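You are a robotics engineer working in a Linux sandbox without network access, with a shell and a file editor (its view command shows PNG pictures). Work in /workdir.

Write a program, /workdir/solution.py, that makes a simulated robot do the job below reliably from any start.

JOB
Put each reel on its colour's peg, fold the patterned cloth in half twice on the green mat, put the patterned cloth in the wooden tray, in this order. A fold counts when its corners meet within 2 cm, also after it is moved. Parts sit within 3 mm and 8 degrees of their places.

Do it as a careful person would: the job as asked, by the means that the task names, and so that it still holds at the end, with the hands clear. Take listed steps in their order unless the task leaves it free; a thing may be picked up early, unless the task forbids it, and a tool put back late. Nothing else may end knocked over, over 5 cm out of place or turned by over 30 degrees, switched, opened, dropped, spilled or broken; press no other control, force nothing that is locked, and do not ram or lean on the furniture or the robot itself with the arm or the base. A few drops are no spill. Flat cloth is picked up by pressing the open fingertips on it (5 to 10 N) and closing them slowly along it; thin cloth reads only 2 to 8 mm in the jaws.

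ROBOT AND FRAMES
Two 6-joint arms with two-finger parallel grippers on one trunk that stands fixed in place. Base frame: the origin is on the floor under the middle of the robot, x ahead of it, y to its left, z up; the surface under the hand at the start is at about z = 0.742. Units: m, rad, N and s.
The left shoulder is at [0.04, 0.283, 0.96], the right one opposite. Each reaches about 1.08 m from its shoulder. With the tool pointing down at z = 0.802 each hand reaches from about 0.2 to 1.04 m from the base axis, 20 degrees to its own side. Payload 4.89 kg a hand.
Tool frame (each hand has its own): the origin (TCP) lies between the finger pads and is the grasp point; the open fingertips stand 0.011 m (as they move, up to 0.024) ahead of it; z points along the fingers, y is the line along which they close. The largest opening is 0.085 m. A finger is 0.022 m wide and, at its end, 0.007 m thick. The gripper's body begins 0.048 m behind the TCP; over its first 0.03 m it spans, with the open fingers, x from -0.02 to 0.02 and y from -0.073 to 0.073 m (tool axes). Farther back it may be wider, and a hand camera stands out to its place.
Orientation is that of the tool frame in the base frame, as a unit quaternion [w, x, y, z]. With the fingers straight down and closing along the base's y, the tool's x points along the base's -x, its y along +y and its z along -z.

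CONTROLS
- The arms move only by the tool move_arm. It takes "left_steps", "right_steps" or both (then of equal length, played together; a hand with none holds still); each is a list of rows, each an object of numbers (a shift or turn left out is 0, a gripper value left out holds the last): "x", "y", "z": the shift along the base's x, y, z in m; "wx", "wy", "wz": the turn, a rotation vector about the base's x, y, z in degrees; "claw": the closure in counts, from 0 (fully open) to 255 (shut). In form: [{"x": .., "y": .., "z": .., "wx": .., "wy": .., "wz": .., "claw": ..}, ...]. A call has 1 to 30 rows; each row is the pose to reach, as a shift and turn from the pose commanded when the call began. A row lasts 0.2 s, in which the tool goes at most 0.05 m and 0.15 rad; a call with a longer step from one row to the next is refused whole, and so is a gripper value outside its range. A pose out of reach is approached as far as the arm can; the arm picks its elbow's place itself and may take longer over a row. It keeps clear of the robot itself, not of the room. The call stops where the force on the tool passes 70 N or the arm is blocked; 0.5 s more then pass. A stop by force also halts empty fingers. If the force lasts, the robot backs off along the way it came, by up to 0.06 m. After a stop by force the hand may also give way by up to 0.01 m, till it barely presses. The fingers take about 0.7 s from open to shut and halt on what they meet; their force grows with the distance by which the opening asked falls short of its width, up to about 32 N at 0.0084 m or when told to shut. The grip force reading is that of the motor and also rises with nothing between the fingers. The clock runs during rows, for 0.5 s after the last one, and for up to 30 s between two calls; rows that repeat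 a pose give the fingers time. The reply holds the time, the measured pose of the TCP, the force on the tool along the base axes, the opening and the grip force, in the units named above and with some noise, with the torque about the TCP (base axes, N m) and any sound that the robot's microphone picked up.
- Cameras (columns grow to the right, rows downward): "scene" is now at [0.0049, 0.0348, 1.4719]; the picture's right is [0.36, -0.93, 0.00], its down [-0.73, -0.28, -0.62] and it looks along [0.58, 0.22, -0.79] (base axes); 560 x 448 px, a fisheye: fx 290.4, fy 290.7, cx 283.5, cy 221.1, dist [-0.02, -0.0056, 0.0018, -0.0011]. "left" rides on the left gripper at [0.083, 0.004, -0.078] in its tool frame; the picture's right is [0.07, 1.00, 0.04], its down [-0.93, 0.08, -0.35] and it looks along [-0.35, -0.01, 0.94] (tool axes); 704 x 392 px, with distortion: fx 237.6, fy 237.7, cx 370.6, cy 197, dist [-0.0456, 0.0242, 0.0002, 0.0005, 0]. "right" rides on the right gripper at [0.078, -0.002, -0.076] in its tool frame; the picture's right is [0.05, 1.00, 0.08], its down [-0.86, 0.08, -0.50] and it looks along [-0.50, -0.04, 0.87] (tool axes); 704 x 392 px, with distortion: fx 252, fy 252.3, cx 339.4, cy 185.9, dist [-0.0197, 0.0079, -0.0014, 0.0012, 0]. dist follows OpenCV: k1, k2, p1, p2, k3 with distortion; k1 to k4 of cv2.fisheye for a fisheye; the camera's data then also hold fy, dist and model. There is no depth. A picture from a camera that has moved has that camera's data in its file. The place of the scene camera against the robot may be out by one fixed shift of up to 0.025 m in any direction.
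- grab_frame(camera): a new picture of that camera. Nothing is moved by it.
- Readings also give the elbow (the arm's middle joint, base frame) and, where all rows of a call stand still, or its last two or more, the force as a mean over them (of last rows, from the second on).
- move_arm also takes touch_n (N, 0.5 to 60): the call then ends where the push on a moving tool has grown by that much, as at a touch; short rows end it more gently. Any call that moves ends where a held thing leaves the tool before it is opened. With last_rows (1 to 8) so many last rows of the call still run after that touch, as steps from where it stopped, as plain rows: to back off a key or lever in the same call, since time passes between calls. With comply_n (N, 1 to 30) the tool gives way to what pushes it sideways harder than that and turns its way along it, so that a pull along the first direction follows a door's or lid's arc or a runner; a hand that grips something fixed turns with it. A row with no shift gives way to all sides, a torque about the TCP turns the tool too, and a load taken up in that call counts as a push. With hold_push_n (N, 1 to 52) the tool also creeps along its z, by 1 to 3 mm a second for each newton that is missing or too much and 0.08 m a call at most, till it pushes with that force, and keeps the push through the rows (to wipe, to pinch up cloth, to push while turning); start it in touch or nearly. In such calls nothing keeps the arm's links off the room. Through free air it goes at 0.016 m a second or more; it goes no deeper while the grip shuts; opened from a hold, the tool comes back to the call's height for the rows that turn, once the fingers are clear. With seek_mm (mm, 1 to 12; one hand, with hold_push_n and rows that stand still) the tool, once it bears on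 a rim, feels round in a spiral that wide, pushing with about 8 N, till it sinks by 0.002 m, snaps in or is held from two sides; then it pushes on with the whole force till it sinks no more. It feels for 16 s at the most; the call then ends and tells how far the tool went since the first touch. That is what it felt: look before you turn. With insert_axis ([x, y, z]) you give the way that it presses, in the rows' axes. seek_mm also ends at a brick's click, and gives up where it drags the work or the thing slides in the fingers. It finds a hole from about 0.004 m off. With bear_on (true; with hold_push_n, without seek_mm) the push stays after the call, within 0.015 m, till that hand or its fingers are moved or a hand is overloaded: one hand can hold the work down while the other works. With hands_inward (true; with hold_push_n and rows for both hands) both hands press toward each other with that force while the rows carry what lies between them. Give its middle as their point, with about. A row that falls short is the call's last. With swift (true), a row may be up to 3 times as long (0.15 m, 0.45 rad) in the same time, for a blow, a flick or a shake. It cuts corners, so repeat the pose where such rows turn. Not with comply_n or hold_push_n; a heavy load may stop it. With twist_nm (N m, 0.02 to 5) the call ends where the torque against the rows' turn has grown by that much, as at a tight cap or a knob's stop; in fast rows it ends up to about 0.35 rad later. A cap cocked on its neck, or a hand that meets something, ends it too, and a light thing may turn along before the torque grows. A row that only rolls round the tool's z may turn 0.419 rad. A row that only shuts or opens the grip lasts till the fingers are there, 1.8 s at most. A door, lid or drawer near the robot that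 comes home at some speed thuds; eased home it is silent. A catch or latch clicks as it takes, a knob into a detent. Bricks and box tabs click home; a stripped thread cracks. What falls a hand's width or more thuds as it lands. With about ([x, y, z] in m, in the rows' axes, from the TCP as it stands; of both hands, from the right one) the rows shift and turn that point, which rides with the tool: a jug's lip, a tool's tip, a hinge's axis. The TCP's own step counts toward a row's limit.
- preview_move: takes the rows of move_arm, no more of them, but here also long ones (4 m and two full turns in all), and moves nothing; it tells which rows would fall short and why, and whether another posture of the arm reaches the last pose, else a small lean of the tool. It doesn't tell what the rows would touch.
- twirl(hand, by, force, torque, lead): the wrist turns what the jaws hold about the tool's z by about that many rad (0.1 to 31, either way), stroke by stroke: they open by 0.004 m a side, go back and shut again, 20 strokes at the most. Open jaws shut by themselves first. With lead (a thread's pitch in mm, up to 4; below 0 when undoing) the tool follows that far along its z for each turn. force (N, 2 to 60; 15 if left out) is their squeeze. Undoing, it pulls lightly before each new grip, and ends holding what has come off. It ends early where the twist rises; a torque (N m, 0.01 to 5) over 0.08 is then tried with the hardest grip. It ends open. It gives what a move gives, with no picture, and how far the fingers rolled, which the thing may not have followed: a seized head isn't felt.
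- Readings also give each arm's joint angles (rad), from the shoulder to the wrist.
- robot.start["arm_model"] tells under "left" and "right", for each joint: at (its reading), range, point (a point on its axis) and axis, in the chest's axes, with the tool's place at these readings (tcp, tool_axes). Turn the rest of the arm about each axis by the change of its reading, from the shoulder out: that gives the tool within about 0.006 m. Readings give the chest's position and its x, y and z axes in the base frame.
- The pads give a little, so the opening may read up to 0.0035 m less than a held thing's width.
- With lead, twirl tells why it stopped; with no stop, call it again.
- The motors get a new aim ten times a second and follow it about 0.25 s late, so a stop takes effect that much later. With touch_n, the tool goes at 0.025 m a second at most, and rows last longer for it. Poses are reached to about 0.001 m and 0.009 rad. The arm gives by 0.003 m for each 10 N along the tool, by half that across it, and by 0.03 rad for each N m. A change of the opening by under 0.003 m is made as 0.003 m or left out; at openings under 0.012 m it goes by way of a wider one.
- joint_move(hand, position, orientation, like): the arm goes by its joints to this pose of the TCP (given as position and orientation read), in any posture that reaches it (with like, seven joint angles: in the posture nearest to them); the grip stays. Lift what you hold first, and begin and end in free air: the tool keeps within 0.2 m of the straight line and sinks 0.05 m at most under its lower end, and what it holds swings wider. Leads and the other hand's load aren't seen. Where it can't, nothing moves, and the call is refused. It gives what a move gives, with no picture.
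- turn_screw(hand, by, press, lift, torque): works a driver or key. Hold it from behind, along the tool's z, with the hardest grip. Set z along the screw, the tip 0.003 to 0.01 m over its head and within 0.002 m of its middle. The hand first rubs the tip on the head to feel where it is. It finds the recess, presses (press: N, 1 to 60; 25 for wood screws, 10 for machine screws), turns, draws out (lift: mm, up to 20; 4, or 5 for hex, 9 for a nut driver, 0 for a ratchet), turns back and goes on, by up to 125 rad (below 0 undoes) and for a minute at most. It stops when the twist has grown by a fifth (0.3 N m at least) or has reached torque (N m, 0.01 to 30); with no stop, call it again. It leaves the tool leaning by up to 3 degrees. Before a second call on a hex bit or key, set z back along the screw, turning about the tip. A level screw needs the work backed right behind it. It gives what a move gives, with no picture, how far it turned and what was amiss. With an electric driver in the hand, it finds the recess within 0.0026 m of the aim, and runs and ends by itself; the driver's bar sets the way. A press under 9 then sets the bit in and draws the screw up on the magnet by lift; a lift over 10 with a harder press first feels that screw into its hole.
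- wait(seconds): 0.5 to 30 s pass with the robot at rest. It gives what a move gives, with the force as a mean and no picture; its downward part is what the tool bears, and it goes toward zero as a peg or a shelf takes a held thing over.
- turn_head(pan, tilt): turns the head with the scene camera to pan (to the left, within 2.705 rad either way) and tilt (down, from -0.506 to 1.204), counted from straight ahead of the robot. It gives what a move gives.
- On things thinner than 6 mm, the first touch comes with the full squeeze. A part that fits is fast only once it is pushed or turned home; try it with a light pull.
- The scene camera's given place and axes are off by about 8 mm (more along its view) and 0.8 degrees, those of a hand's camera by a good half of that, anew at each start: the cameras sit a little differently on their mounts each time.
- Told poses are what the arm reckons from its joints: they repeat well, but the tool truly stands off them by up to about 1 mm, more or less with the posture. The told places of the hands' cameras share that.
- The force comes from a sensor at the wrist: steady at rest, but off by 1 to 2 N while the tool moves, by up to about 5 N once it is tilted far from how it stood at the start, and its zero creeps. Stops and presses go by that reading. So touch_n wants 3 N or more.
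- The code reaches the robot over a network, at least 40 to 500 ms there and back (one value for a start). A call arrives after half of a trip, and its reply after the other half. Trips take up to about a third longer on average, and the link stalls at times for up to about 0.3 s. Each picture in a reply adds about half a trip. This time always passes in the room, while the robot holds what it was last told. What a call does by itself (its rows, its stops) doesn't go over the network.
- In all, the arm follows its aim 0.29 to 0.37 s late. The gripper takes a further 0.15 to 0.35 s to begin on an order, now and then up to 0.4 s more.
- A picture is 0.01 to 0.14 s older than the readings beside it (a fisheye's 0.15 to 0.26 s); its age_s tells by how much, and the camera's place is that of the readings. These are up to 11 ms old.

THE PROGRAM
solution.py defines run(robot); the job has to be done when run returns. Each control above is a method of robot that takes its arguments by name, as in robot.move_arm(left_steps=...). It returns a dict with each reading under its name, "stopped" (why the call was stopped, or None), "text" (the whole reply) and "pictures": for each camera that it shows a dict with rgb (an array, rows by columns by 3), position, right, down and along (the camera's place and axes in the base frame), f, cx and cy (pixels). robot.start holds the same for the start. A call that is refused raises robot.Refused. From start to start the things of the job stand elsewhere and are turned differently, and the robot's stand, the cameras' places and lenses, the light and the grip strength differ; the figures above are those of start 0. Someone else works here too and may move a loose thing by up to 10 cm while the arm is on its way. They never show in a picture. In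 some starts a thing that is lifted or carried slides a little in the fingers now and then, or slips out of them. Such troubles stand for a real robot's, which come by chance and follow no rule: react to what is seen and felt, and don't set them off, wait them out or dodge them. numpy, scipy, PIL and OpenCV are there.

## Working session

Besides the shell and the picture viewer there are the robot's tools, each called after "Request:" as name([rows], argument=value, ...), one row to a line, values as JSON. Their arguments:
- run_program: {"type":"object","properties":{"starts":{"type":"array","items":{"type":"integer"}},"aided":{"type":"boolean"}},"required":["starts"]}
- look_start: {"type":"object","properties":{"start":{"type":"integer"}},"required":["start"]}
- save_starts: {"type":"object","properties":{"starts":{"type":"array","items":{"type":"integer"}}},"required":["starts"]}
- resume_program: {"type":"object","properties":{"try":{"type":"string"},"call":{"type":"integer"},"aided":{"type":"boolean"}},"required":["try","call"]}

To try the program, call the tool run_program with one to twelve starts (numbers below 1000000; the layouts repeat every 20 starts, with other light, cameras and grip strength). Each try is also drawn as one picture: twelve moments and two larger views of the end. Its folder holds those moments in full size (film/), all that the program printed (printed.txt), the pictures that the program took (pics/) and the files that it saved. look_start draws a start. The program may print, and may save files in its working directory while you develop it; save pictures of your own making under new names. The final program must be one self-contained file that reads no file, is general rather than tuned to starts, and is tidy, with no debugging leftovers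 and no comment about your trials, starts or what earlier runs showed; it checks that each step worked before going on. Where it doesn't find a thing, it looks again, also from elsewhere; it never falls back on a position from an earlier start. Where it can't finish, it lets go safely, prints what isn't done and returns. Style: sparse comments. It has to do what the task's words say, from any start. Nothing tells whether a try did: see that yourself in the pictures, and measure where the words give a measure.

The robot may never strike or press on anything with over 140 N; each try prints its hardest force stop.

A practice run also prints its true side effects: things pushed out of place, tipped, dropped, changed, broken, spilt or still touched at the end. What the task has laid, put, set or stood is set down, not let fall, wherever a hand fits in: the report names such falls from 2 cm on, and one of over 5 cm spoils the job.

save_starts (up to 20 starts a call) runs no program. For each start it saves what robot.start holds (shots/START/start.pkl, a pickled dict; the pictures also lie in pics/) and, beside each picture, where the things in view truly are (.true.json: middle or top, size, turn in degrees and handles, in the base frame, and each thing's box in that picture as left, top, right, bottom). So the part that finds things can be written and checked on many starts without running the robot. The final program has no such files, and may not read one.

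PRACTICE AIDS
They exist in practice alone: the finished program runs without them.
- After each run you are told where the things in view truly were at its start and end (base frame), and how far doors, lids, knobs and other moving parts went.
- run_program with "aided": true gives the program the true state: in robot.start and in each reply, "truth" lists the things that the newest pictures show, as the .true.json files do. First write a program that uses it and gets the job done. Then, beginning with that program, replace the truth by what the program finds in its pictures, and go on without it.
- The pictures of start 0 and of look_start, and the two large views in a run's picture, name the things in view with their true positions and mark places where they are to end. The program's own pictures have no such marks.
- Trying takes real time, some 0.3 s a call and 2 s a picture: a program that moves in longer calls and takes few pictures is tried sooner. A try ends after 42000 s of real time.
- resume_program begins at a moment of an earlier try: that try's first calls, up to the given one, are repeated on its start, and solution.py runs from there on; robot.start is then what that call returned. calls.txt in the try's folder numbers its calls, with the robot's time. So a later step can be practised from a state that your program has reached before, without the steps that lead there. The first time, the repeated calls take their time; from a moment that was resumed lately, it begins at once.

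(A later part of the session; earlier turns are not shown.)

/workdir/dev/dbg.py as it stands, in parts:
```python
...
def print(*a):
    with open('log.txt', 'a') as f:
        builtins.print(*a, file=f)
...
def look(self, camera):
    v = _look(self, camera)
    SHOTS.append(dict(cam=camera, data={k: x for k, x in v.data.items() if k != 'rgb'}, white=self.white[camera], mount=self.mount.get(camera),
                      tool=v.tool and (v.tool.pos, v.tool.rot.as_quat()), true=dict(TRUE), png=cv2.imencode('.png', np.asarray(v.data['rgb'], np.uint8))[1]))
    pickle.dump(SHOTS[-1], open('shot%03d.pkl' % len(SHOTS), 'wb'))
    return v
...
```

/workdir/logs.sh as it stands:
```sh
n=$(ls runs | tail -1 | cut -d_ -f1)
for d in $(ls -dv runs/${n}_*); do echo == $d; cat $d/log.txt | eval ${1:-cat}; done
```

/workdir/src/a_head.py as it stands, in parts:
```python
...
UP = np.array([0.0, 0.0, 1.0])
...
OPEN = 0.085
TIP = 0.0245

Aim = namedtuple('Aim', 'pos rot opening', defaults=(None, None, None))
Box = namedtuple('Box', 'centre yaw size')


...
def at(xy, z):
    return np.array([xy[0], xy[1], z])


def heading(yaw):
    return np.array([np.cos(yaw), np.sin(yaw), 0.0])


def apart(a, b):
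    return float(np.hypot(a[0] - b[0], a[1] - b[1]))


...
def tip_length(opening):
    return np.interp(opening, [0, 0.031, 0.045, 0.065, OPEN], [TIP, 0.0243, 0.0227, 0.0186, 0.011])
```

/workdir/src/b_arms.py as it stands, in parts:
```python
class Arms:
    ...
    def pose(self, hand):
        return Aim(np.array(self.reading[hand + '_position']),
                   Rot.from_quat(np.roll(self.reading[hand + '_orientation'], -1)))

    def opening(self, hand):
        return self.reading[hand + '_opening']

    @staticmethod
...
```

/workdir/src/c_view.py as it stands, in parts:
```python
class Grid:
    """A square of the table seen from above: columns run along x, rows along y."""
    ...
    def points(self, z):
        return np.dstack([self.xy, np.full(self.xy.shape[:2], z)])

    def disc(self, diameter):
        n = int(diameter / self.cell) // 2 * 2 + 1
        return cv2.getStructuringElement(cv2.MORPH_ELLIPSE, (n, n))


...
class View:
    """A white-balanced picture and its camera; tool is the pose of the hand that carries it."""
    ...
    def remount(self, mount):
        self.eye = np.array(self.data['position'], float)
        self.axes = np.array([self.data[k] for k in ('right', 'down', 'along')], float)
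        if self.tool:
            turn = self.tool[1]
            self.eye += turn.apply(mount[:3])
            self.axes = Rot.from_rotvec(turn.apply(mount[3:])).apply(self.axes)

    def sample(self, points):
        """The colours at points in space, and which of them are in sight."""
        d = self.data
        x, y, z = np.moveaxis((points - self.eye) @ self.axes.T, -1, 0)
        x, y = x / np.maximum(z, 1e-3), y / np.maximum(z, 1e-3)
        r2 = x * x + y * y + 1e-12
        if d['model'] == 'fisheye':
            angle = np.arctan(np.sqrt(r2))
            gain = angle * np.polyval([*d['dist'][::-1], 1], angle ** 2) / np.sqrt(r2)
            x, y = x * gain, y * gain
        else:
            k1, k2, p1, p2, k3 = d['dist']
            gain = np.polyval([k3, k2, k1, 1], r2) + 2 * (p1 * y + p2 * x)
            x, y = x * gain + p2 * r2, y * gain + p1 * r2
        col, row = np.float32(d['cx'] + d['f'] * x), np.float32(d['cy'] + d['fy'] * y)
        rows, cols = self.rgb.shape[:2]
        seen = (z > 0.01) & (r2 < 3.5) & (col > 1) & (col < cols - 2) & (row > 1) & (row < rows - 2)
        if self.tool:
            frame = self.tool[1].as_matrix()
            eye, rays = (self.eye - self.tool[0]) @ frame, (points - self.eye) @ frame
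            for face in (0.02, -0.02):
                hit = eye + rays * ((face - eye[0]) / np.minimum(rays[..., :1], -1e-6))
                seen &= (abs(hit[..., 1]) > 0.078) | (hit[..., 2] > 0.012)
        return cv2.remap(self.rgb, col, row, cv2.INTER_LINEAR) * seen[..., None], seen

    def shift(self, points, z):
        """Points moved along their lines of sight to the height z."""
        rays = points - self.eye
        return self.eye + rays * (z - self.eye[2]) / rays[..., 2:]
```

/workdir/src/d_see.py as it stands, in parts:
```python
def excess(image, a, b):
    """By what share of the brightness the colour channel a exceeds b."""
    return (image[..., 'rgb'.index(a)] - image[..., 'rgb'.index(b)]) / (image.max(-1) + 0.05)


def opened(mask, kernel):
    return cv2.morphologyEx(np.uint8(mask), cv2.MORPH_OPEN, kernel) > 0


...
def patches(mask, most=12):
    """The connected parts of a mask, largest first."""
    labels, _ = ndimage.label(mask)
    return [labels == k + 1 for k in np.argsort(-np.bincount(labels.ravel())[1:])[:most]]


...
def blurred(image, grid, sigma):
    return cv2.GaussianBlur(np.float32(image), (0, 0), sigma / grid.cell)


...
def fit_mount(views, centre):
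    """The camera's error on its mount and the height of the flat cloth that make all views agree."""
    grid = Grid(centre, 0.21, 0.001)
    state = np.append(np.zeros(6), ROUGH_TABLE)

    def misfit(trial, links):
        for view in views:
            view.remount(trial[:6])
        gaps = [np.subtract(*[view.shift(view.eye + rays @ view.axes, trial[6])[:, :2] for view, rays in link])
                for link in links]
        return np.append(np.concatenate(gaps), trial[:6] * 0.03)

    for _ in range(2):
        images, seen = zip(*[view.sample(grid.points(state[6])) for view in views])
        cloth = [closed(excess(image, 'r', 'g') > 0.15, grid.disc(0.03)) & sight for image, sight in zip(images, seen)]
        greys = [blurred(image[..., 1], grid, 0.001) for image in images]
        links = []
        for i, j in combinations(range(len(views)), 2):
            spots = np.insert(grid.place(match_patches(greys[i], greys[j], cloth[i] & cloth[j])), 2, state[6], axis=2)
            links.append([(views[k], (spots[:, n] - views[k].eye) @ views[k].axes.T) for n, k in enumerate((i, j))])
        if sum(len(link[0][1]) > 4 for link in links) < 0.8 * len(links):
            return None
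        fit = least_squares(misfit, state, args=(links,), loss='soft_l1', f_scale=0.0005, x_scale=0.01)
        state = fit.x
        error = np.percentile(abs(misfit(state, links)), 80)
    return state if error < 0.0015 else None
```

Request:
run_program(starts=[0,1,3,5,8,10,11,13,14,16,17,18], aided=true)

```text
start 0: the program ran to its end; ended at 80 s after 43 calls; force stops 0; side effects: none; picture: runs/021_start0/film.png
truly, at the start (base frame, m): blue thread reel middle [0.511, -0.238, 0.764], turned 43.0 degrees; yellow thread reel middle [0.513, -0.086, 0.764], turned -180.0 degrees; red thread reel middle [0.533, -0.286, 0.764], turned -100.0 degrees; patterned cloth middle [0.649, 0.188, 0.745], its own corners [[0.844, 0.025, 0.744], [0.814, 0.38, 0.744], [0.455, 0.352, 0.744], [0.485, -0.006, 0.744]], 100% lying open; green mat top [0.665, 0.164, 0.744], turned 87.0 degrees; order tray top [0.73, -0.232, 0.748], turned -92.0 degrees; wooden tray middle [0.73, -0.232, 0.758], turned -92.0 degrees; reel holder middle [0.453, -0.223, 0.764], turned -96.0 degrees
truly, at the end (base frame, m): blue thread reel middle [0.511, -0.238, 0.764], turned 43.0 degrees; yellow thread reel middle [0.513, -0.086, 0.764], turned -180.0 degrees; red thread reel middle [0.533, -0.286, 0.764], turned -100.0 degrees; patterned cloth middle [0.649, 0.188, 0.745], its own corners [[0.844, 0.025, 0.744], [0.814, 0.38, 0.744], [0.455, 0.352, 0.744], [0.485, -0.006, 0.744]], 100% lying open; green mat top [0.665, 0.164, 0.744], turned 87.0 degrees; order tray top [0.73, -0.232, 0.748], turned -92.0 degrees; reel holder middle [0.453, -0.223, 0.764], turned -96.0 degrees; wooden tray middle [0.73, -0.232, 0.758], turned -92.0 degrees; teal t-shirt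 middle [0.673, 0.628, 0.768], its own corners (two of the hem, then the upper outer ends) [[0.69, 0.619, 0.743], [0.659, 0.679, 0.744], [0.639, 0.716, 0.748], [0.736, 0.552, 0.743]], the middle of its top edge [0.678, 0.743, 0.744], 24% lying open

start 1: the program ran to its end; ended at 64 s after 43 calls; force stops 0; side effects: none; picture: runs/021_start1/film.png
truly, at the start (base frame, m): blue thread reel middle [0.503, -0.255, 0.756], turned -80.0 degrees; yellow thread reel middle [0.604, -0.213, 0.756], turned 123.0 degrees; red thread reel middle [0.538, -0.109, 0.756], turned -39.0 degrees; patterned cloth middle [0.608, 0.254, 0.739], its own corners [[0.822, 0.116, 0.738], [0.748, 0.465, 0.738], [0.395, 0.392, 0.738], [0.47, 0.041, 0.738]], 100% lying open; green mat top [0.623, 0.28, 0.738], turned 95.0 degrees; order tray top [0.765, -0.091, 0.741], turned -77.0 degrees; wooden tray middle [0.765, -0.091, 0.751], turned -77.0 degrees; glue bottle middle [0.899, 0.632, 0.824], turned 101.0 degrees; reel holder middle [0.468, -0.113, 0.756], turned -94.0 degrees
truly, at the end (base frame, m): blue thread reel middle [0.503, -0.255, 0.756], turned -80.0 degrees; yellow thread reel middle [0.604, -0.213, 0.756], turned 123.0 degrees; red thread reel middle [0.538, -0.109, 0.756], turned -39.0 degrees; patterned cloth middle [0.608, 0.254, 0.739], its own corners [[0.822, 0.116, 0.738], [0.748, 0.465, 0.738], [0.395, 0.392, 0.738], [0.47, 0.041, 0.738]], 100% lying open; green mat top [0.623, 0.28, 0.738], turned 95.0 degrees; order tray top [0.765, -0.091, 0.741], turned -77.0 degrees; reel holder middle [0.468, -0.113, 0.756], turned -94.0 degrees; wooden tray middle [0.765, -0.091, 0.751], turned -77.0 degrees; teal t-shirt middle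 [0.567, 0.741, 0.762], its own corners (two of the hem, then the upper outer ends) [[0.586, 0.735, 0.737], [0.546, 0.79, 0.738], [0.521, 0.824, 0.742], [0.64, 0.675, 0.737]], the middle of its top edge [0.556, 0.856, 0.738], 24% lying open

start 3: the program crashed; ended at 48 s after 31 calls; force stops 0; side effects: none; picture: runs/021_start3/film.png
truly, at the start (base frame, m): blue thread reel middle [0.664, -0.271, 0.755], turned 95.0 degrees; yellow thread reel middle [0.63, -0.125, 0.755], turned -1.0 degrees; red thread reel middle [0.651, -0.188, 0.755], turned 104.0 degrees; patterned cloth middle [0.785, 0.15, 0.736], its own corners [[0.971, -0.022, 0.735], [0.96, 0.334, 0.735], [0.6, 0.324, 0.735], [0.612, -0.036, 0.735]], 100% lying open; green mat top [0.765, 0.145, 0.735], turned 92.0 degrees; order tray top [0.861, -0.249, 0.738], turned -99.0 degrees; reel holder middle [0.59, -0.267, 0.755], turned -78.0 degrees; wooden tray middle [0.861, -0.249, 0.748], turned -99.0 degrees
truly, at the end (base frame, m): blue thread reel middle [0.664, -0.271, 0.755], turned 95.0 degrees; yellow thread reel middle [0.63, -0.125, 0.755], turned -1.0 degrees; red thread reel middle [0.651, -0.188, 0.755], turned 104.0 degrees; patterned cloth middle [0.785, 0.15, 0.736], its own corners [[0.971, -0.022, 0.735], [0.96, 0.334, 0.735], [0.6, 0.324, 0.735], [0.612, -0.036, 0.735]], 100% lying open; green mat top [0.765, 0.145, 0.735], turned 92.0 degrees; order tray top [0.861, -0.249, 0.738], turned -99.0 degrees; teal t-shirt middle [0.734, 0.608, 0.759], its own corners (two of the hem, then the upper outer ends) [[0.752, 0.601, 0.734], [0.715, 0.658, 0.734], [0.692, 0.693, 0.738], [0.803, 0.538, 0.734]], the middle of its top edge [0.728, 0.723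, 0.734], 24% lying open; glue bottle middle [1.026, 0.523, 0.82], turned -136.0 degrees; wooden tray middle [0.861, -0.249, 0.748], turned -99.0 degrees
Traceback (most recent call last):
  File "solution.py", line 372, in run
    arms.mount[hand] = st[:6]
                       ~~^^^^
TypeError: 'NoneType' object is not subscriptable

start 5: the program crashed; ended at 55 s after 31 calls; force stops 0; side effects: none; picture: runs/021_start5/film.png
truly, at the start (base frame, m): blue thread reel middle [0.62, -0.15, 0.769], turned -14.0 degrees; yellow thread reel middle [0.698, -0.206, 0.769], turned 22.0 degrees; red thread reel middle [0.672, -0.262, 0.769], turned -8.0 degrees; patterned cloth middle [0.833, 0.081, 0.749], its own corners [[1.003, -0.107, 0.748], [1.023, 0.249, 0.748], [0.663, 0.27, 0.748], [0.643, -0.089, 0.748]], 100% lying open; green mat top [0.814, 0.082, 0.748], turned 84.0 degrees; order tray top [0.868, -0.332, 0.751], turned -85.0 degrees; reel holder middle [0.58, -0.289, 0.769], turned -108.0 degrees; wooden tray middle [0.868, -0.332, 0.762], turned -85.0 degrees
truly, at the end (base frame, m): blue thread reel middle [0.62, -0.15, 0.769], turned -14.0 degrees; yellow thread reel middle [0.698, -0.206, 0.769], turned 22.0 degrees; red thread reel middle [0.672, -0.262, 0.769], turned -8.0 degrees; patterned cloth middle [0.833, 0.081, 0.749], its own corners [[1.003, -0.107, 0.748], [1.023, 0.249, 0.748], [0.663, 0.27, 0.748], [0.643, -0.089, 0.748]], 100% lying open; green mat top [0.814, 0.082, 0.748], turned 84.0 degrees; order tray top [0.868, -0.332, 0.751], turned -85.0 degrees; glue bottle middle [0.649, 0.53, 0.834], turned -61.0 degrees; teal t-shirt middle [0.848, 0.545, 0.772], its own corners (two of the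 hem, then the upper outer ends) [[0.865, 0.536, 0.747], [0.836, 0.597, 0.747], [0.818, 0.635, 0.751], [0.906, 0.466, 0.747]], the middle of its top edge [0.858, 0.66, 0.748], 24% lying open; spray bottle middle [1.034, 0.508, 0.881], turned -169.0 degrees; wooden tray middle [0.868, -0.332, 0.762], turned -85.0 degrees; reel holder middle [0.58, -0.289, 0.769], turned -108.0 degrees
Traceback (most recent call last):
  File "solution.py", line 372, in run
    arms.mount[hand] = st[:6]
                       ~~^^^^
TypeError: 'NoneType' object is not subscriptable

start 8: the program ran to its end; ended at 71 s after 43 calls; force stops 0; side effects: none; picture: runs/021_start8/film.png
truly, at the start (base frame, m): blue thread reel middle [0.624, -0.442, 0.766], turned -121.0 degrees; yellow thread reel middle [0.612, -0.255, 0.766], turned 4.0 degrees; red thread reel middle [0.575, -0.441, 0.766], turned -9.0 degrees; patterned cloth middle [0.689, 0.089, 0.746], its own corners [[0.873, -0.085, 0.746], [0.865, 0.272, 0.746], [0.505, 0.265, 0.746], [0.513, -0.095, 0.746]], 100% lying open; green mat top [0.679, 0.07, 0.746], turned 93.0 degrees; order tray top [0.793, -0.321, 0.748], turned -81.0 degrees; reel holder middle [0.516, -0.332, 0.766], turned -92.0 degrees; wooden tray middle [0.793, -0.321, 0.758], turned -81.0 degrees
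truly, at the end (base frame, m): blue thread reel middle [0.624, -0.442, 0.766], turned -121.0 degrees; yellow thread reel middle [0.612, -0.255, 0.766], turned 4.0 degrees; red thread reel middle [0.575, -0.441, 0.766], turned -9.0 degrees; patterned cloth middle [0.689, 0.089, 0.746], its own corners [[0.873, -0.085, 0.746], [0.865, 0.272, 0.746], [0.505, 0.265, 0.746], [0.513, -0.095, 0.746]], 100% lying open; green mat top [0.679, 0.07, 0.746], turned 93.0 degrees; order tray top [0.793, -0.321, 0.748], turned -81.0 degrees; reel holder middle [0.516, -0.332, 0.766], turned -92.0 degrees; wooden tray middle [0.793, -0.321, 0.758], turned -81.0 degrees; teal t-shirt middle [0.642, 0.533, 0.769], its own corners (two of the hem, then the upper outer ends) [[0.66, 0.526, 0.745], [0.623, 0.583, 0.745], [0.599, 0.618, 0.749], [0.712, 0.464, 0.744]], the middle of its top edge [0.635, 0.648, 0.745], 24% lying open

start 10: the program crashed; ended at 47 s after 31 calls; force stops 0; side effects: none; picture: runs/021_start10/film.png
truly, at the start (base frame, m): blue thread reel middle [0.705, -0.115, 0.756], turned -115.0 degrees; yellow thread reel middle [0.678, -0.184, 0.756], turned -122.0 degrees; red thread reel middle [0.709, -0.067, 0.756], turned 31.0 degrees; patterned cloth middle [0.752, 0.193, 0.737], its own corners [[0.951, 0.035, 0.736], [0.912, 0.39, 0.736], [0.554, 0.352, 0.736], [0.593, -0.005, 0.736]], 100% lying open; green mat top [0.77, 0.221, 0.736], turned 94.0 degrees; order tray top [0.914, -0.16, 0.74], turned -101.0 degrees; reel holder middle [0.601, -0.185, 0.756], turned -75.0 degrees
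truly, at the end (base frame, m): blue thread reel middle [0.705, -0.115, 0.756], turned -115.0 degrees; yellow thread reel middle [0.678, -0.184, 0.756], turned -122.0 degrees; red thread reel middle [0.709, -0.067, 0.756], turned 31.0 degrees; patterned cloth middle [0.752, 0.193, 0.737], its own corners [[0.951, 0.035, 0.736], [0.912, 0.39, 0.736], [0.554, 0.352, 0.736], [0.593, -0.005, 0.736]], 100% lying open; green mat top [0.77, 0.221, 0.736], turned 94.0 degrees; order tray top [0.914, -0.16, 0.74], turned -101.0 degrees; teal t-shirt middle [0.727, 0.683, 0.76], its own corners (two of the hem, then the upper outer ends) [[0.745, 0.676, 0.735], [0.707, 0.732, 0.736], [0.683, 0.767, 0.74], [0.798, 0.614, 0.735]], the middle of its top edge [0.719, 0.797, 0.736], 24% lying open; reel holder middle [0.601, -0.185, 0.756], turned -75.0 degrees; wooden tray middle [0.914, -0.16, 0.75], turned -101.0 degrees
Traceback (most recent call last):
  File "solution.py", line 372, in run
    arms.mount[hand] = st[:6]
                       ~~^^^^
TypeError: 'NoneType' object is not subscriptable

start 11: the program ran to its end; ended at 68 s after 43 calls; force stops 0; side effects: none; picture: runs/021_start11/film.png
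truly, at the start (base frame, m): blue thread reel middle [0.537, -0.279, 0.761], turned 87.0 degrees; yellow thread reel middle [0.49, -0.426, 0.761], turned 171.0 degrees; red thread reel middle [0.517, -0.359, 0.761], turned -63.0 degrees; patterned cloth middle [0.656, 0.022, 0.743], its own corners [[0.828, -0.165, 0.742], [0.845, 0.191, 0.742], [0.485, 0.209, 0.742], [0.469, -0.15, 0.742]], 100% lying open; green mat top [0.664, 0.051, 0.742], turned 85.0 degrees; order tray top [0.7, -0.332, 0.745], turned -99.0 degrees; reel holder middle [0.437, -0.323, 0.761], turned -95.0 degrees; wooden tray middle [0.7, -0.332, 0.756], turned -99.0 degrees
truly, at the end (base frame, m): blue thread reel middle [0.537, -0.279, 0.761], turned 87.0 degrees; yellow thread reel middle [0.49, -0.426, 0.761], turned 171.0 degrees; red thread reel middle [0.517, -0.359, 0.761], turned -63.0 degrees; patterned cloth middle [0.656, 0.022, 0.743], its own corners [[0.828, -0.165, 0.742], [0.845, 0.191, 0.742], [0.485, 0.209, 0.742], [0.469, -0.15, 0.742]], 100% lying open; green mat top [0.664, 0.051, 0.742], turned 85.0 degrees; order tray top [0.7, -0.332, 0.745], turned -99.0 degrees; reel holder middle [0.437, -0.323, 0.761], turned -95.0 degrees; wooden tray middle [0.7, -0.332, 0.756], turned -99.0 degrees; teal t-shirt middle [0.693, 0.515, 0.766], its own corners (two of the hem, then the upper outer ends) [[0.71, 0.505, 0.741], [0.681, 0.566, 0.741], [0.663, 0.604, 0.745], [0.752, 0.436, 0.741]], the middle of its top edge [0.702, 0.629, 0.741], 24% lying open; spray bottle middle [0.97, 0.375, 0.875], turned 170.0 degrees

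start 13: the program ran to its end; ended at 82 s after 43 calls; force stops 0; side effects: none; picture: runs/021_start13/film.png
truly, at the start (base frame, m): blue thread reel middle [0.512, -0.167, 0.76], turned 139.0 degrees; yellow thread reel middle [0.515, -0.294, 0.76], turned -11.0 degrees; red thread reel middle [0.486, -0.4, 0.76], turned 39.0 degrees; patterned cloth middle [0.703, 0.082, 0.742], its own corners [[0.893, -0.086, 0.742], [0.874, 0.269, 0.742], [0.515, 0.252, 0.742], [0.533, -0.107, 0.742]], 100% lying open; green mat top [0.683, 0.089, 0.742], turned 85.0 degrees; order tray top [0.69, -0.302, 0.745], turned -97.0 degrees; reel holder middle [0.45, -0.286, 0.76], turned -101.0 degrees; wooden tray middle [0.69, -0.302, 0.754], turned -97.0 degrees
truly, at the end (base frame, m): blue thread reel middle [0.512, -0.167, 0.76], turned 139.0 degrees; yellow thread reel middle [0.515, -0.294, 0.76], turned -11.0 degrees; red thread reel middle [0.486, -0.4, 0.76], turned 39.0 degrees; patterned cloth middle [0.703, 0.082, 0.742], its own corners [[0.893, -0.086, 0.742], [0.874, 0.269, 0.742], [0.515, 0.252, 0.742], [0.533, -0.107, 0.742]], 100% lying open; green mat top [0.683, 0.089, 0.742], turned 85.0 degrees; order tray top [0.69, -0.302, 0.745], turned -97.0 degrees; reel holder middle [0.45, -0.286, 0.76], turned -101.0 degrees; wooden tray middle [0.69, -0.302, 0.754], turned -97.0 degrees; teal t-shirt middle [0.714, 0.552, 0.765], its own corners (two of the hem, then the upper outer ends) [[0.731, 0.542, 0.741], [0.702, 0.604, 0.741], [0.684, 0.642, 0.745], [0.773, 0.473, 0.74]], the middle of its top edge [0.724, 0.666, 0.741], 24% lying open

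start 14: the program crashed; ended at 22 s after 15 calls; force stops 0; side effects: none; picture: runs/021_start14/film.png
truly, at the start (base frame, m): blue thread reel middle [0.665, -0.45, 0.759], turned 54.0 degrees; yellow thread reel middle [0.75, -0.246, 0.759], turned -2.0 degrees; red thread reel middle [0.747, -0.363, 0.759], turned -70.0 degrees; patterned cloth middle [0.871, 0.029, 0.739], its own corners [[1.057, -0.144, 0.739], [1.046, 0.213, 0.739], [0.686, 0.203, 0.739], [0.697, -0.157, 0.739]], 100% lying open; green mat top [0.845, 0.058, 0.738], turned 88.0 degrees; order tray top [0.964, -0.324, 0.741], turned -82.0 degrees; reel holder middle [0.648, -0.324, 0.759], turned -87.0 degrees
truly, at the end (base frame, m): blue thread reel middle [0.665, -0.45, 0.759], turned 54.0 degrees; yellow thread reel middle [0.75, -0.246, 0.759], turned -2.0 degrees; red thread reel middle [0.747, -0.363, 0.759], turned -70.0 degrees; patterned cloth middle [0.871, 0.029, 0.739], its own corners [[1.057, -0.144, 0.739], [1.046, 0.213, 0.739], [0.686, 0.203, 0.739], [0.697, -0.157, 0.739]], 100% lying open; green mat top [0.845, 0.058, 0.738], turned 88.0 degrees; order tray top [0.964, -0.324, 0.741], turned -82.0 degrees; reel holder middle [0.648, -0.324, 0.759], turned -87.0 degrees; spray bottle middle [1.039, 0.449, 0.871], turned -45.0 degrees
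Traceback (most recent call last):
  File "solution.py", line 372, in run
    arms.mount[hand] = st[:6]
                       ~~^^^^
TypeError: 'NoneType' object is not subscriptable

start 16: the program crashed; ended at 55 s after 31 calls; force stops 0; side effects: none; picture: runs/021_start16/film.png
truly, at the start (base frame, m): blue thread reel middle [0.678, -0.112, 0.76], turned -13.0 degrees; yellow thread reel middle [0.694, -0.024, 0.76], turned -53.0 degrees; red thread reel middle [0.661, -0.283, 0.76], turned 4.0 degrees; patterned cloth middle [0.76, 0.255, 0.741], its own corners [[0.955, 0.092, 0.741], [0.925, 0.448, 0.741], [0.566, 0.419, 0.741], [0.596, 0.061, 0.741]], 100% lying open; green mat top [0.762, 0.237, 0.741], turned 95.0 degrees; order tray top [0.858, -0.146, 0.744], turned -81.0 degrees; reel holder middle [0.606, -0.164, 0.76], turned -70.0 degrees; teal t-shirt middle [0.709, 0.698, 0.764], its own corners (two of the hem, then the upper outer ends) [[0.727, 0.692, 0.74], [0.688, 0.747, 0.74], [0.663, 0.781, 0.744], [0.781, 0.631, 0.739]], the middle of its top edge [0.698, 0.812, 0.74], 24% lying open; wooden tray middle [0.858, -0.146, 0.754], turned -81.0 degrees; spray bottle middle [0.911, 0.675, 0.873], turned 131.0 degrees
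truly, at the end (base frame, m): blue thread reel middle [0.678, -0.112, 0.76], turned -13.0 degrees; yellow thread reel middle [0.694, -0.024, 0.76], turned -53.0 degrees; patterned cloth middle [0.76, 0.255, 0.741], its own corners [[0.955, 0.092, 0.741], [0.925, 0.448, 0.741], [0.566, 0.419, 0.741], [0.596, 0.061, 0.741]], 100% lying open; green mat top [0.762, 0.237, 0.741], turned 95.0 degrees; order tray top [0.858, -0.146, 0.744], turned -81.0 degrees; teal t-shirt middle [0.709, 0.698, 0.764], its own corners (two of the hem, then the upper outer ends) [[0.727, 0.692, 0.74], [0.688, 0.747, 0.74], [0.663, 0.781, 0.744], [0.781, 0.631, 0.739]], the middle of its top edge [0.698, 0.812, 0.74], 24% lying open; spray bottle middle [0.911, 0.675, 0.873], turned 131.0 degrees; reel holder middle [0.606, -0.164, 0.76], turned -70.0 degrees; wooden tray middle [0.858, -0.146, 0.754], turned -81.0 degrees
Traceback (most recent call last):
  File "solution.py", line 372, in run
    arms.mount[hand] = st[:6]
                       ~~^^^^
TypeError: 'NoneType' object is not subscriptable

start 17: the program ran to its end; ended at 74 s after 43 calls; force stops 0; side effects: none; picture: runs/021_start17/film.png
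truly, at the start (base frame, m): blue thread reel middle [0.603, -0.427, 0.767], turned 121.0 degrees; yellow thread reel middle [0.624, -0.197, 0.767], turned 152.0 degrees; red thread reel middle [0.618, -0.261, 0.767], turned -97.0 degrees; patterned cloth middle [0.734, 0.106, 0.748], its own corners [[0.929, -0.057, 0.748], [0.899, 0.299, 0.748], [0.54, 0.27, 0.748], [0.57, -0.088, 0.748]], 100% lying open; green mat top [0.724, 0.081, 0.747], turned 90.0 degrees; order tray top [0.812, -0.317, 0.75], turned -94.0 degrees; reel holder middle [0.519, -0.311, 0.767], turned -96.0 degrees; wooden tray middle [0.812, -0.317, 0.76], turned -94.0 degrees
truly, at the end (base frame, m): blue thread reel middle [0.603, -0.427, 0.767], turned 121.0 degrees; yellow thread reel middle [0.624, -0.197, 0.767], turned 152.0 degrees; red thread reel middle [0.618, -0.261, 0.767], turned -97.0 degrees; patterned cloth middle [0.734, 0.106, 0.748], its own corners [[0.929, -0.057, 0.748], [0.899, 0.299, 0.748], [0.54, 0.27, 0.748], [0.57, -0.088, 0.748]], 100% lying open; green mat top [0.724, 0.081, 0.747], turned 90.0 degrees; order tray top [0.812, -0.317, 0.75], turned -94.0 degrees; reel holder middle [0.519, -0.311, 0.767], turned -96.0 degrees; wooden tray middle [0.812, -0.317, 0.76], turned -94.0 degrees; teal t-shirt middle [0.711, 0.545, 0.771], its own corners (two of the hem, then the upper outer ends) [[0.729, 0.538, 0.747], [0.695, 0.596, 0.747], [0.673, 0.632, 0.751], [0.777, 0.473, 0.746]], the middle of its top edge [0.71, 0.66, 0.747], 24% lying open

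start 18: the program crashed; ended at 47 s after 31 calls; force stops 0; side effects: none; picture: runs/021_start18/film.png
truly, at the start (base frame, m): blue thread reel middle [0.624, -0.299, 0.762], turned 177.0 degrees; yellow thread reel middle [0.695, -0.226, 0.762], turned 150.0 degrees; red thread reel middle [0.646, -0.026, 0.762], turned -31.0 degrees; patterned cloth middle [0.823, 0.25, 0.743], its own corners [[1.006, 0.075, 0.743], [0.999, 0.432, 0.743], [0.639, 0.426, 0.743], [0.646, 0.067, 0.743]], 100% lying open; green mat top [0.82, 0.226, 0.743], turned 91.0 degrees; order tray top [0.895, -0.159, 0.746], turned -78.0 degrees; reel holder middle [0.631, -0.168, 0.762], turned -88.0 degrees
truly, at the end (base frame, m): yellow thread reel middle [0.695, -0.226, 0.762], turned 150.0 degrees; red thread reel middle [0.646, -0.026, 0.762], turned -31.0 degrees; patterned cloth middle [0.823, 0.25, 0.743], its own corners [[1.006, 0.075, 0.743], [0.999, 0.432, 0.743], [0.639, 0.426, 0.743], [0.646, 0.067, 0.743]], 100% lying open; green mat top [0.82, 0.226, 0.743], turned 91.0 degrees; order tray top [0.895, -0.159, 0.746], turned -78.0 degrees; teal t-shirt middle [0.797, 0.69, 0.766], its own corners (two of the hem, then the upper outer ends) [[0.815, 0.683, 0.742], [0.78, 0.74, 0.742], [0.757, 0.776, 0.746], [0.865, 0.619, 0.741]], the middle of its top edge [0.794, 0.805, 0.742], 24% lying open; glue bottle middle [0.981, 0.641, 0.828], turned 102.0 degrees; reel holder middle [0.631, -0.168, 0.762], turned -88.0 degrees; wooden tray middle [0.895, -0.159, 0.756], turned -78.0 degrees
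Traceback (most recent call last):
  File "solution.py", line 372, in run
    arms.mount[hand] = st[:6]
                       ~~^^^^
TypeError: 'NoneType' object is not subscriptable
```

```bash
cd /workdir && bash logs.sh; ls runs/021_start0 runs/021_start0/pics | head -50
```

```text
== runs/021_start0
left [-4.4, -0.9, 2.0, -0.1, -0.7, -2.2, 745.0] 0.745 0.744 0.34586024284362793
right [2.1, -4.4, -0.4, -6.5, 3.3, 0.6, 745.1] 0.745 0.744 0.3100748062133789
79.1
== runs/021_start1
left [-2.5, -1.4, 3.6, -5.6, -8.2, 4.7, 739.2] 0.739 0.738 0.3634629249572754
right [1.0, -3.4, -2.5, 3.3, 4.4, -2.5, 738.4] 0.739 0.738 0.3334922790527344
63.7
== runs/021_start3
left [-3.1, 0.1, 3.4, 4.1, -6.5, 1.5, 736.3] 0.736 0.735 0.36950159072875977
right False 0.736 0.735 0.1815493106842041
== runs/021_start5
left [3.8, -0.8, -2.8, -5.8, -0.2, -1.8, 750.4] 0.749 0.748 0.29547786712646484
right False 0.749 0.748 0.14542675018310547
== runs/021_start8
left [5.1, -3.1, -3.9, 6.5, 6.3, -0.9, 746.5] 0.746 0.746 0.4224274158477783
right [1.3, -2.9, 2.5, 4.7, -1.1, -4.1, 746.9] 0.746 0.746 0.3805727958679199
70.5
== runs/021_start10
left [3.6, 1.0, -1.5, -2.2, -1.3, 1.4, 737.3] 0.737 0.736 0.3346874713897705
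right False 0.737 0.736 0.153548002243042
== runs/021_start11
left [3.2, 2.9, -0.9, -1.6, -0.3, 6.9, 743.4] 0.743 0.742 0.37626004219055176
right [3.1, -6.4, -8.4, 1.5, -1.0, -0.7, 743.4] 0.743 0.742 0.31041455268859863
67.3
== runs/021_start13
left [-2.3, 4.9, 0.7, -4.0, -9.2, 2.1, 742.4] 0.742 0.742 0.33709216117858887
right [0.4, -1.0, 1.5, -0.9, 5.2, -0.9, 742.7] 0.742 0.742 0.33513712882995605
81.1
== runs/021_start14
left False 0.739 0.738 0.15831279754638672
== runs/021_start16
left [-2.4, 2.1, 4.7, -5.4, -4.3, -0.8, 740.9] 0.741 0.741 0.3459789752960205
right False 0.741 0.741 0.14321208000183105
== runs/021_start17
left [1.6, -5.3, 3.3, -1.3, -2.7, -1.6, 748.4] 0.748 0.747 0.3528933525085449
right [4.0, -5.7, -1.2, -2.3, -1.2, 1.5, 748.6] 0.748 0.747 0.31330180168151855
74.0
== runs/021_start18
left [-2.7, -3.9, -1.4, 2.3, -1.8, 4.5, 743.8] 0.743 0.743 0.32138609886169434
right False 0.743 0.743 0.1355760097503662
runs/021_start0:
calls.txt
film
film.png
log.txt
pics
printed.txt
shot001.pkl
shot002.pkl
shot003.pkl
shot004.pkl
shot005.pkl
shot006.pkl
shot007.pkl
shot008.pkl
shot009.pkl
shot010.pkl
shot011.pkl
shot012.pkl
shot013.pkl
shot014.pkl
solution.py

runs/021_start0/pics:
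000_left.json
000_left.png
000_right.json
000_right.png
000_scene.json
000_scene.png
003_left.json
003_left.png
007_left.json
007_left.png
011_left.json
011_left.png
015_left.json
015_left.png
019_left.json
019_left.png
024_right.json
024_right.png
028_right.json
028_right.png
032_right.json
032_right.png
036_right.json
036_right.png
040_right.json
040_right.png
```

```bash
cd /workdir && cat > ld.py <<'EOF'
import pickle,glob,sys
exec(''.join(open(f).read() for f in sorted(glob.glob('src/*.py'))))
from PIL import Image
def load(f):
    s=pickle.load(open(f,'rb')); d=dict(s['data'],rgb=cv2.imdecode(s['png'],1))
    v=View(d,s['white'],s['tool'] and Aim(s['tool'][0],Rot.from_quat(s['tool'][1])),s['mount']); v.true=s['true']; v.cam=s['cam']
    return v
def shots(d): return [load(f) for f in sorted(glob.glob(d+'/shot*.pkl'))]
def dirs(n=None):
    n=n or sorted(glob.glob('runs/*'))[-1][5:8]
    return sorted(glob.glob(f'runs/{n}_*'),key=lambda d:int(d.split('start')[1].split('_')[0]))
def top(im): return np.ascontiguousarray(np.clip(im*210,0,255).astype(np.uint8).transpose(1,0,2)[::-1,::-1])
def mm(a): return np.round(np.array(a) * 1000, 1).tolist()
def save(ims,cols):
    ims=ims+[ims[0]*0]*(-len(ims)%cols)
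    Image.fromarray(np.vstack([np.hstack(ims[i:i+cols]) for i in range(0,len(ims),cols)])).save('/tmp/m.png')
EOF
cat > t3.py <<'EOF'
from ld import *
rows=[[],[],[],[]]
for d in dirs('021'):
    V=shots(d)
    if len(V)<14: continue
    T=V[-1].true; z=T['reel holder']['foot_top_z'][0]
    rows[0].append(top(V[10].sample(Grid(T['wooden tray']['centre'],0.3,0.002).points(z+0.03))[0]))
    for k in (1,2,3):
        g=Grid(np.array(T['reel holder']['centre'])+(0.04,0,0),0.15,0.001)
        rows[k].append(top(V[10+k].sample(g.points(z+0.042))[0]))
save([i[:300,:300] for i in sum(rows,[])],6)
EOF
python3 t3.py
```

```text
(no output)
```

View /tmp/m.png

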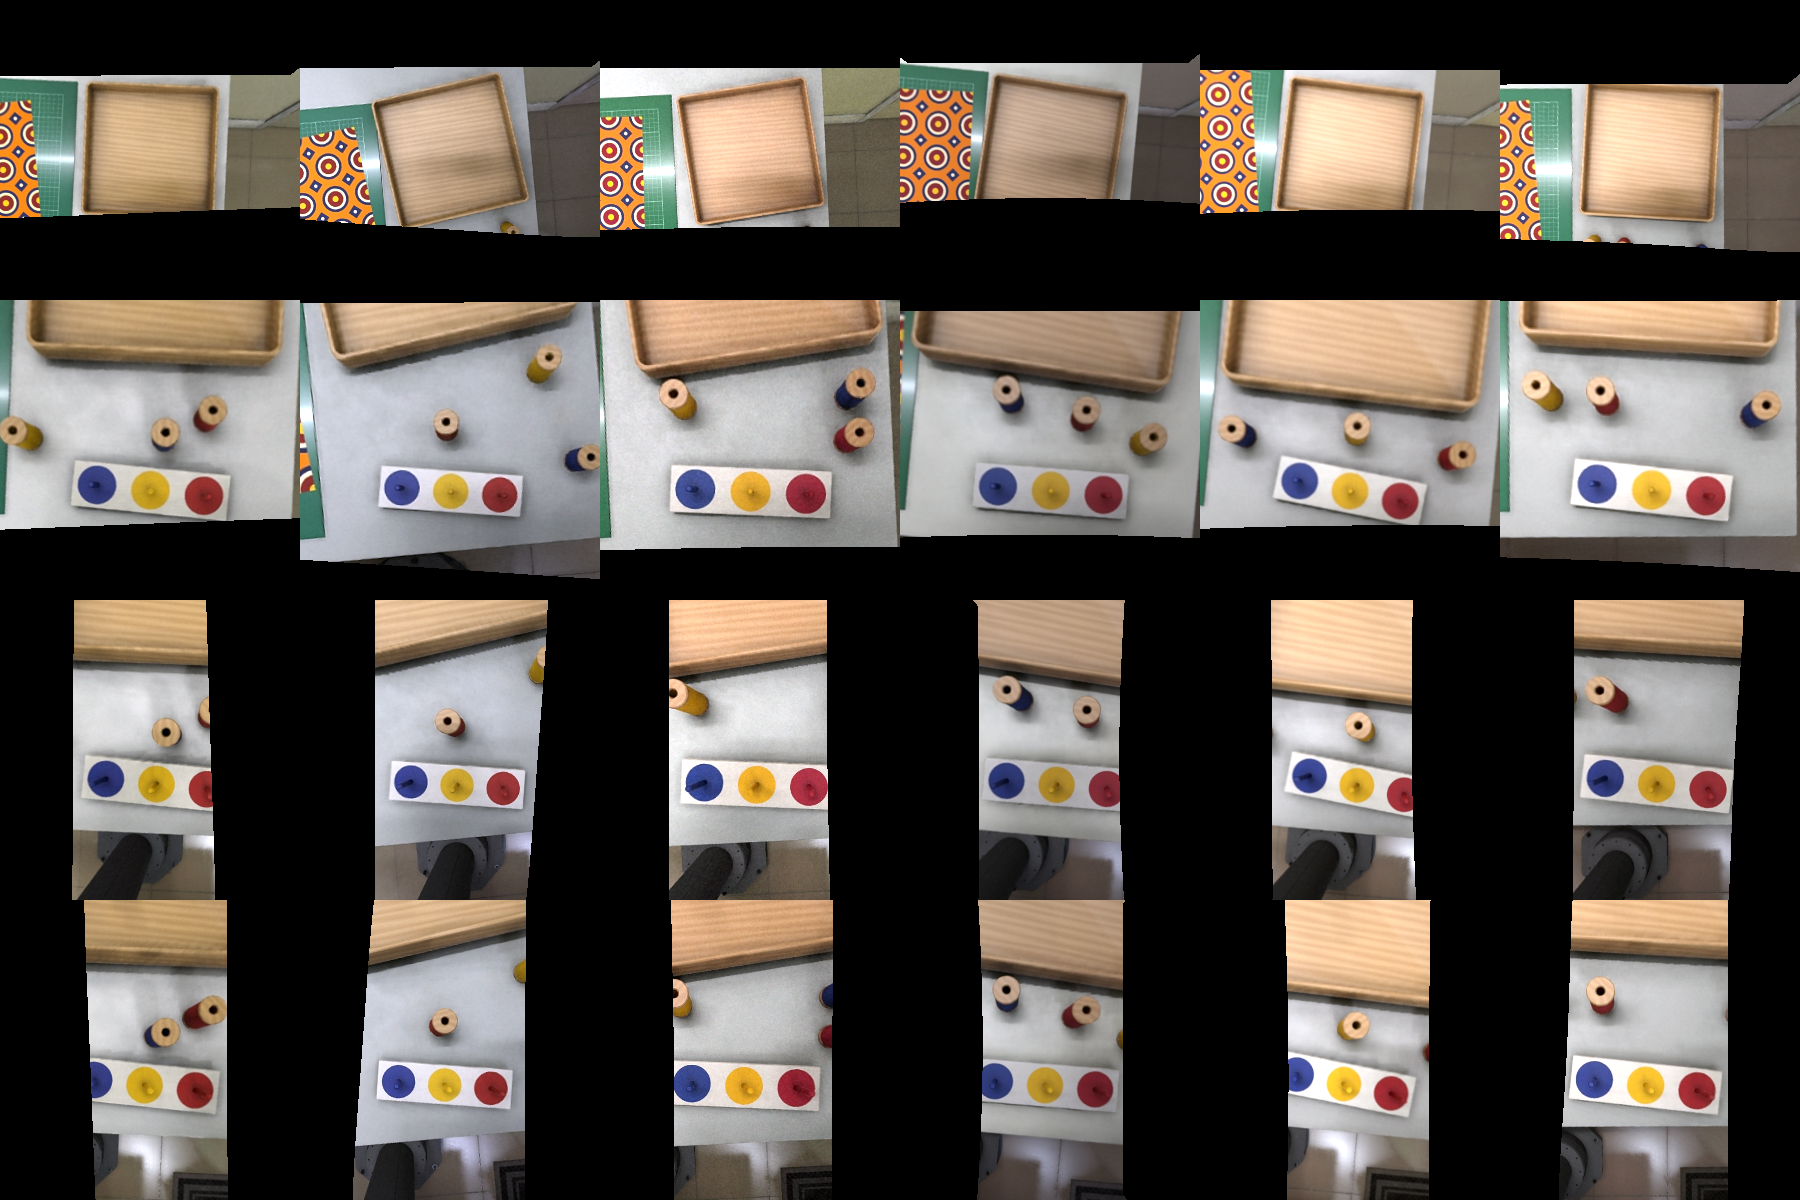

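```bash
cd /workdir && python3 - <<'EOF'
s=open('src/c_view.py').read()
s=s.replace("""                seen &= (abs(hit[..., 1]) > 0.078) | (hit[..., 2] > 0.012)
""","""                between = (abs(hit[..., 1]) < self.tool.opening / 2 - 0.002) & (hit[..., 2] > -0.035)
                seen &= between | (abs(hit[..., 1]) > 0.078) | (hit[..., 2] > tip_length(self.tool.opening))
""").replace("self.tool[1]","self.tool.rot").replace("self.tool[0]","self.tool.pos")
open('src/c_view.py','w').write(s)
s=open('src/b_arms.py').read()
s=s.replace("""'_orientation'], -1)))

    def opening(self, hand):
        return self.reading[hand + '_opening']
""","""'_orientation'], -1)), self.reading[hand + '_opening'])
""")
open('src/b_arms.py','w').write(s)
s=open('src/a_head.py').read()
s=s.replace("TIP = 0.0245\n","TIP = 0.0245\nHUES = {'red': 357, 'yellow': 46, 'blue': 228}\nREEL_HEIGHT, REEL_RADIUS = 0.042, 0.015\nSEAT_HEIGHT, RIM_HEIGHT = 0.012, 0.031\n")
open('src/a_head.py','w').write(s)
s=open('src/d_see.py').read()
s=s.replace("        if sum(len(link[0][1]) > 4 for link in links) < 0.8 * len(links):","        if sum(len(link[0][1]) > 2 for link in links) < 0.6 * len(links):")
s+='''
def colour_masks(image):
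    hue, saturation, value = np.moveaxis(cv2.cvtColor(np.float32(image), cv2.COLOR_RGB2HSV), -1, 0)
    return {name: (abs((hue - centre + 180) % 360 - 180) < (35 if name == 'blue' else 22))
            & (saturation > (0.3 if name == 'blue' else 0.45)) & (value > 0.04) for name, centre in HUES.items()}


def find_discs(view, centre, z, half=0.2):
    """The middles of the coloured discs round the pegs, by colour."""
    grid = Grid(centre, half, 0.0007)
    found = {}
    for colour, mask in colour_masks(blurred(view.sample(grid.points(z))[0], grid, 0.0007)).items():
        for patch in patches(opened(ndimage.binary_fill_holes(mask), grid.disc(0.033))):
            rim = grid.xy[patch & ~ndimage.binary_erosion(patch)]
            fit = least_squares(lambda c: np.linalg.norm(rim - c[:2], axis=1) - c[2], [*rim.mean(0), 0.02],
                                loss='cauchy', f_scale=0.0005)
            if 0.017 < fit.x[2] < 0.027 and np.percentile(abs(fit.fun), 75) < 0.001:
                found[colour] = at(fit.x, z)
    return found


def find_bores(view, centre, z, half=0.3):
    """The tops of upright reels: dark holes with wood all round."""
    grid = Grid(centre, half, 0.0007)
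    image = blurred(view.sample(grid.points(z))[0], grid, 0.001)
    wood = (excess(image, 'r', 'b') > 0.1) & (excess(image, 'r', 'b') < 0.68) & (excess(image, 'r', 'g') < 0.42)
    light = image[..., 0]
    ring = grid.disc(0.019)
    ring -= ndimage.binary_erosion(ring)
    around = cv2.erode(light * wood, ring, borderValue=0)
    depth = (around - light) / (around + 0.1)
    bores = []
    for patch in patches(depth > 0.3):
        row, col = np.round(ndimage.center_of_mass(patch)).astype(int)
        near = np.linalg.norm(grid.xy - grid.xy[row, col], axis=-1) < 0.008
        weights = np.clip(0.75 - light[near] / around[patch].max(), 0, 0.3)
        if weights.sum() * grid.cell ** 2 > 6e-6:
            bores.append(at(np.average(grid.xy[near], axis=0, weights=weights), z))
    return bores


def thread_votes(view, top):
    """How much of each colour shows on the side of a reel that faces the camera."""
    sight = view.eye - top
    facing = np.arctan2(sight[1], sight[0])
    points = np.array([[top + heading(facing + turn) * 0.012 - UP * drop for turn in np.linspace(-0.6, 0.6, 7)]
                       for drop in np.linspace(0.018, 0.03, 5)])
    masks = colour_masks(view.sample(points)[0])
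    return np.array([mask.mean() for mask in masks.values()]) * (np.hypot(*sight[:2]) / sight[2]) ** 2


def meet(views, points):
    """Where the lines of sight through points cross, and by how much they miss."""
    def spots(z):
        return np.array([view.shift(point, z) for view, point in zip(views, points)])
    fit = least_squares(lambda z: np.subtract(*spots(z[0])) * 1000, [points[0][2]])
    return spots(fit.x[0]).mean(0), np.linalg.norm(fit.fun) / 1000


def find_reels(views, centre, table):
    """The tops of the reels that two views both show, by colour."""
    reels = {}
    for pair in product(*[find_bores(view, centre, table + REEL_HEIGHT) for view in views]):
        if apart(*pair) < 0.025:
            top, miss = meet(views, pair)
            votes = sum(thread_votes(view, top) for view in views)
            if miss < 0.003 and 0.03 < top[2] - table < 0.065 and votes.max() > 0.02:
                reels[list(HUES)[votes.argmax()]] = top
    return reels

'''
open('src/d_see.py','w').write(s)
s=open('ld.py').read()
s=s.replace("Rot.from_quat(s['tool'][1]))","Rot.from_quat(s['tool'][1]),(s['tool']+(0.085,))[2])")
open('ld.py','w').write(s)
s=open('dev/dbg.py').read()
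s=s.replace("v.tool.rot.as_quat())","v.tool.rot.as_quat(), v.tool.opening)")
open('dev/dbg.py','w').write(s)
EOF
cat > t4.py <<'EOF'
from ld import *
import time
for d in dirs('021'):
    V=shots(d)
    if len(V)<14: continue
    T=V[-1].true; H=T['reel holder']; z=H['foot_top_z'][0]; c=np.array(H['centre'])
    t0=time.time()
    D=[find_discs(v,c,z+0.012) for v in V[11:]]; t1=time.time()
    print(d,[len(x) for x in D],[mm(x['yellow']-c)[:2] for x in D if 'yellow' in x], mm(meet(V[12:],[x['yellow'] for x in D[1:]])[0]-at(c,z)), H['size'])
    print('  bores',[len(find_bores(v,c,z+0.042)) for v in V[11:]], t1-t0,time.time()-t1)
    for k in (12,13):
      for n,p in find_reels([V[11],V[k]],c,z).items():
        t=T[n+' thread reel']; print('    ',n,mm(p-at(t['centre'],t['foot_top_z'][1])),thread_votes(V[11],p).round(3))
EOF
python3 t4.py
```

```text
runs/021_start0 [3, 2, 2] [[0.1, 0.3], [-0.1, -0.1], [-0.0, 0.1]] [-0.1, -0.0, 11.7] [0.174, 0.051, 0.043]
  bores [3, 2, 2] 0.42433786392211914 0.6528012752532959
     yellow [0.1, 1.2, -1.7] [0.    0.292 0.   ]
     blue [0.1, -0.1, -0.3] [0.    0.    0.006]
     red [0.2, 0.6, -0.1] [0.123 0.    0.   ]
runs/021_start1 [3, 3, 3] [[-1.2, -0.3], [-0.7, -1.1], [-0.5, 0.2]] [-1.3, -0.5, 8.4] [0.159, 0.047, 0.039]
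  bores [3, 1, 2] 0.38216304779052734 0.5736157894134521
     red [0.3, 0.4, -3.7] [0.057 0.    0.   ]
     red [0.5, 0.3, -3.8] [0.057 0.    0.   ]
     blue [-0.9, -0.2, -0.1] [0.    0.    0.258]
runs/021_start8 [3, 3, 3] [[-0.8, 0.2], [-0.9, 0.4], [-0.8, 0.0]] [-0.6, 0.2, 13.0] [0.179, 0.053, 0.044]
  bores [3, 1, 2] 0.4080660343170166 0.6488668918609619
     yellow [0.3, -0.5, -0.2] [0.    0.212 0.   ]
     blue [-1.0, 0.2, -0.6] [0.    0.    0.301]
     red [-1.3, 0.6, 0.0] [0.189 0.    0.   ]
runs/021_start11 [3, 3, 3] [[-0.3, -0.2], [-0.2, -0.4], [-0.2, -0.2]] [-0.3, -0.3, 11.5] [0.171, 0.05, 0.042]
  bores [3, 2, 3] 0.38931822776794434 0.6623260974884033
     red [1.0, -0.4, -1.8] [0.09 0.   0.  ]
     blue [1.2, 0.3, -1.6] [0.    0.    0.142]
     red [0.7, -0.2, -0.7] [0.09 0.   0.  ]
     blue [0.5, 0.0, 0.5] [0.    0.    0.142]
     yellow [0.3, 0.2, 0.7] [0.    0.153 0.   ]
runs/021_start13 [3, 2, 2] [[-0.7, 0.0], [-0.2, -0.4], [-0.1, 0.6]] [-0.7, 0.1, 9.6] [0.166, 0.049, 0.041]
  bores [3, 2, 2] 0.3776552677154541 0.6006662845611572
     blue [0.7, 0.8, -1.3] [0.    0.    0.213]
     yellow [0.7, 1.0, -3.9] [0.    0.054 0.   ]
     red [0.3, 0.3, -2.0] [0.187 0.    0.   ]
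     yellow [0.8, 0.9, -4.3] [0.    0.054 0.   ]
runs/021_start17 [3, 3, 3] [[0.5, -1.0], [0.4, -0.3], [-0.4, -1.1]] [0.4, -0.7, 14.0] [0.176, 0.052, 0.044]
  bores [3, 2, 2] 0.4019804000854492 0.6453981399536133
     red [0.1, -0.4, 0.4] [0.155 0.    0.   ]
     yellow [-0.4, -0.5, 0.2] [0.    0.302 0.   ]
     red [0.4, -0.0, -1.5] [0.154 0.    0.   ]
     blue [0.9, 0.4, -0.8] [0.    0.    0.245]
```

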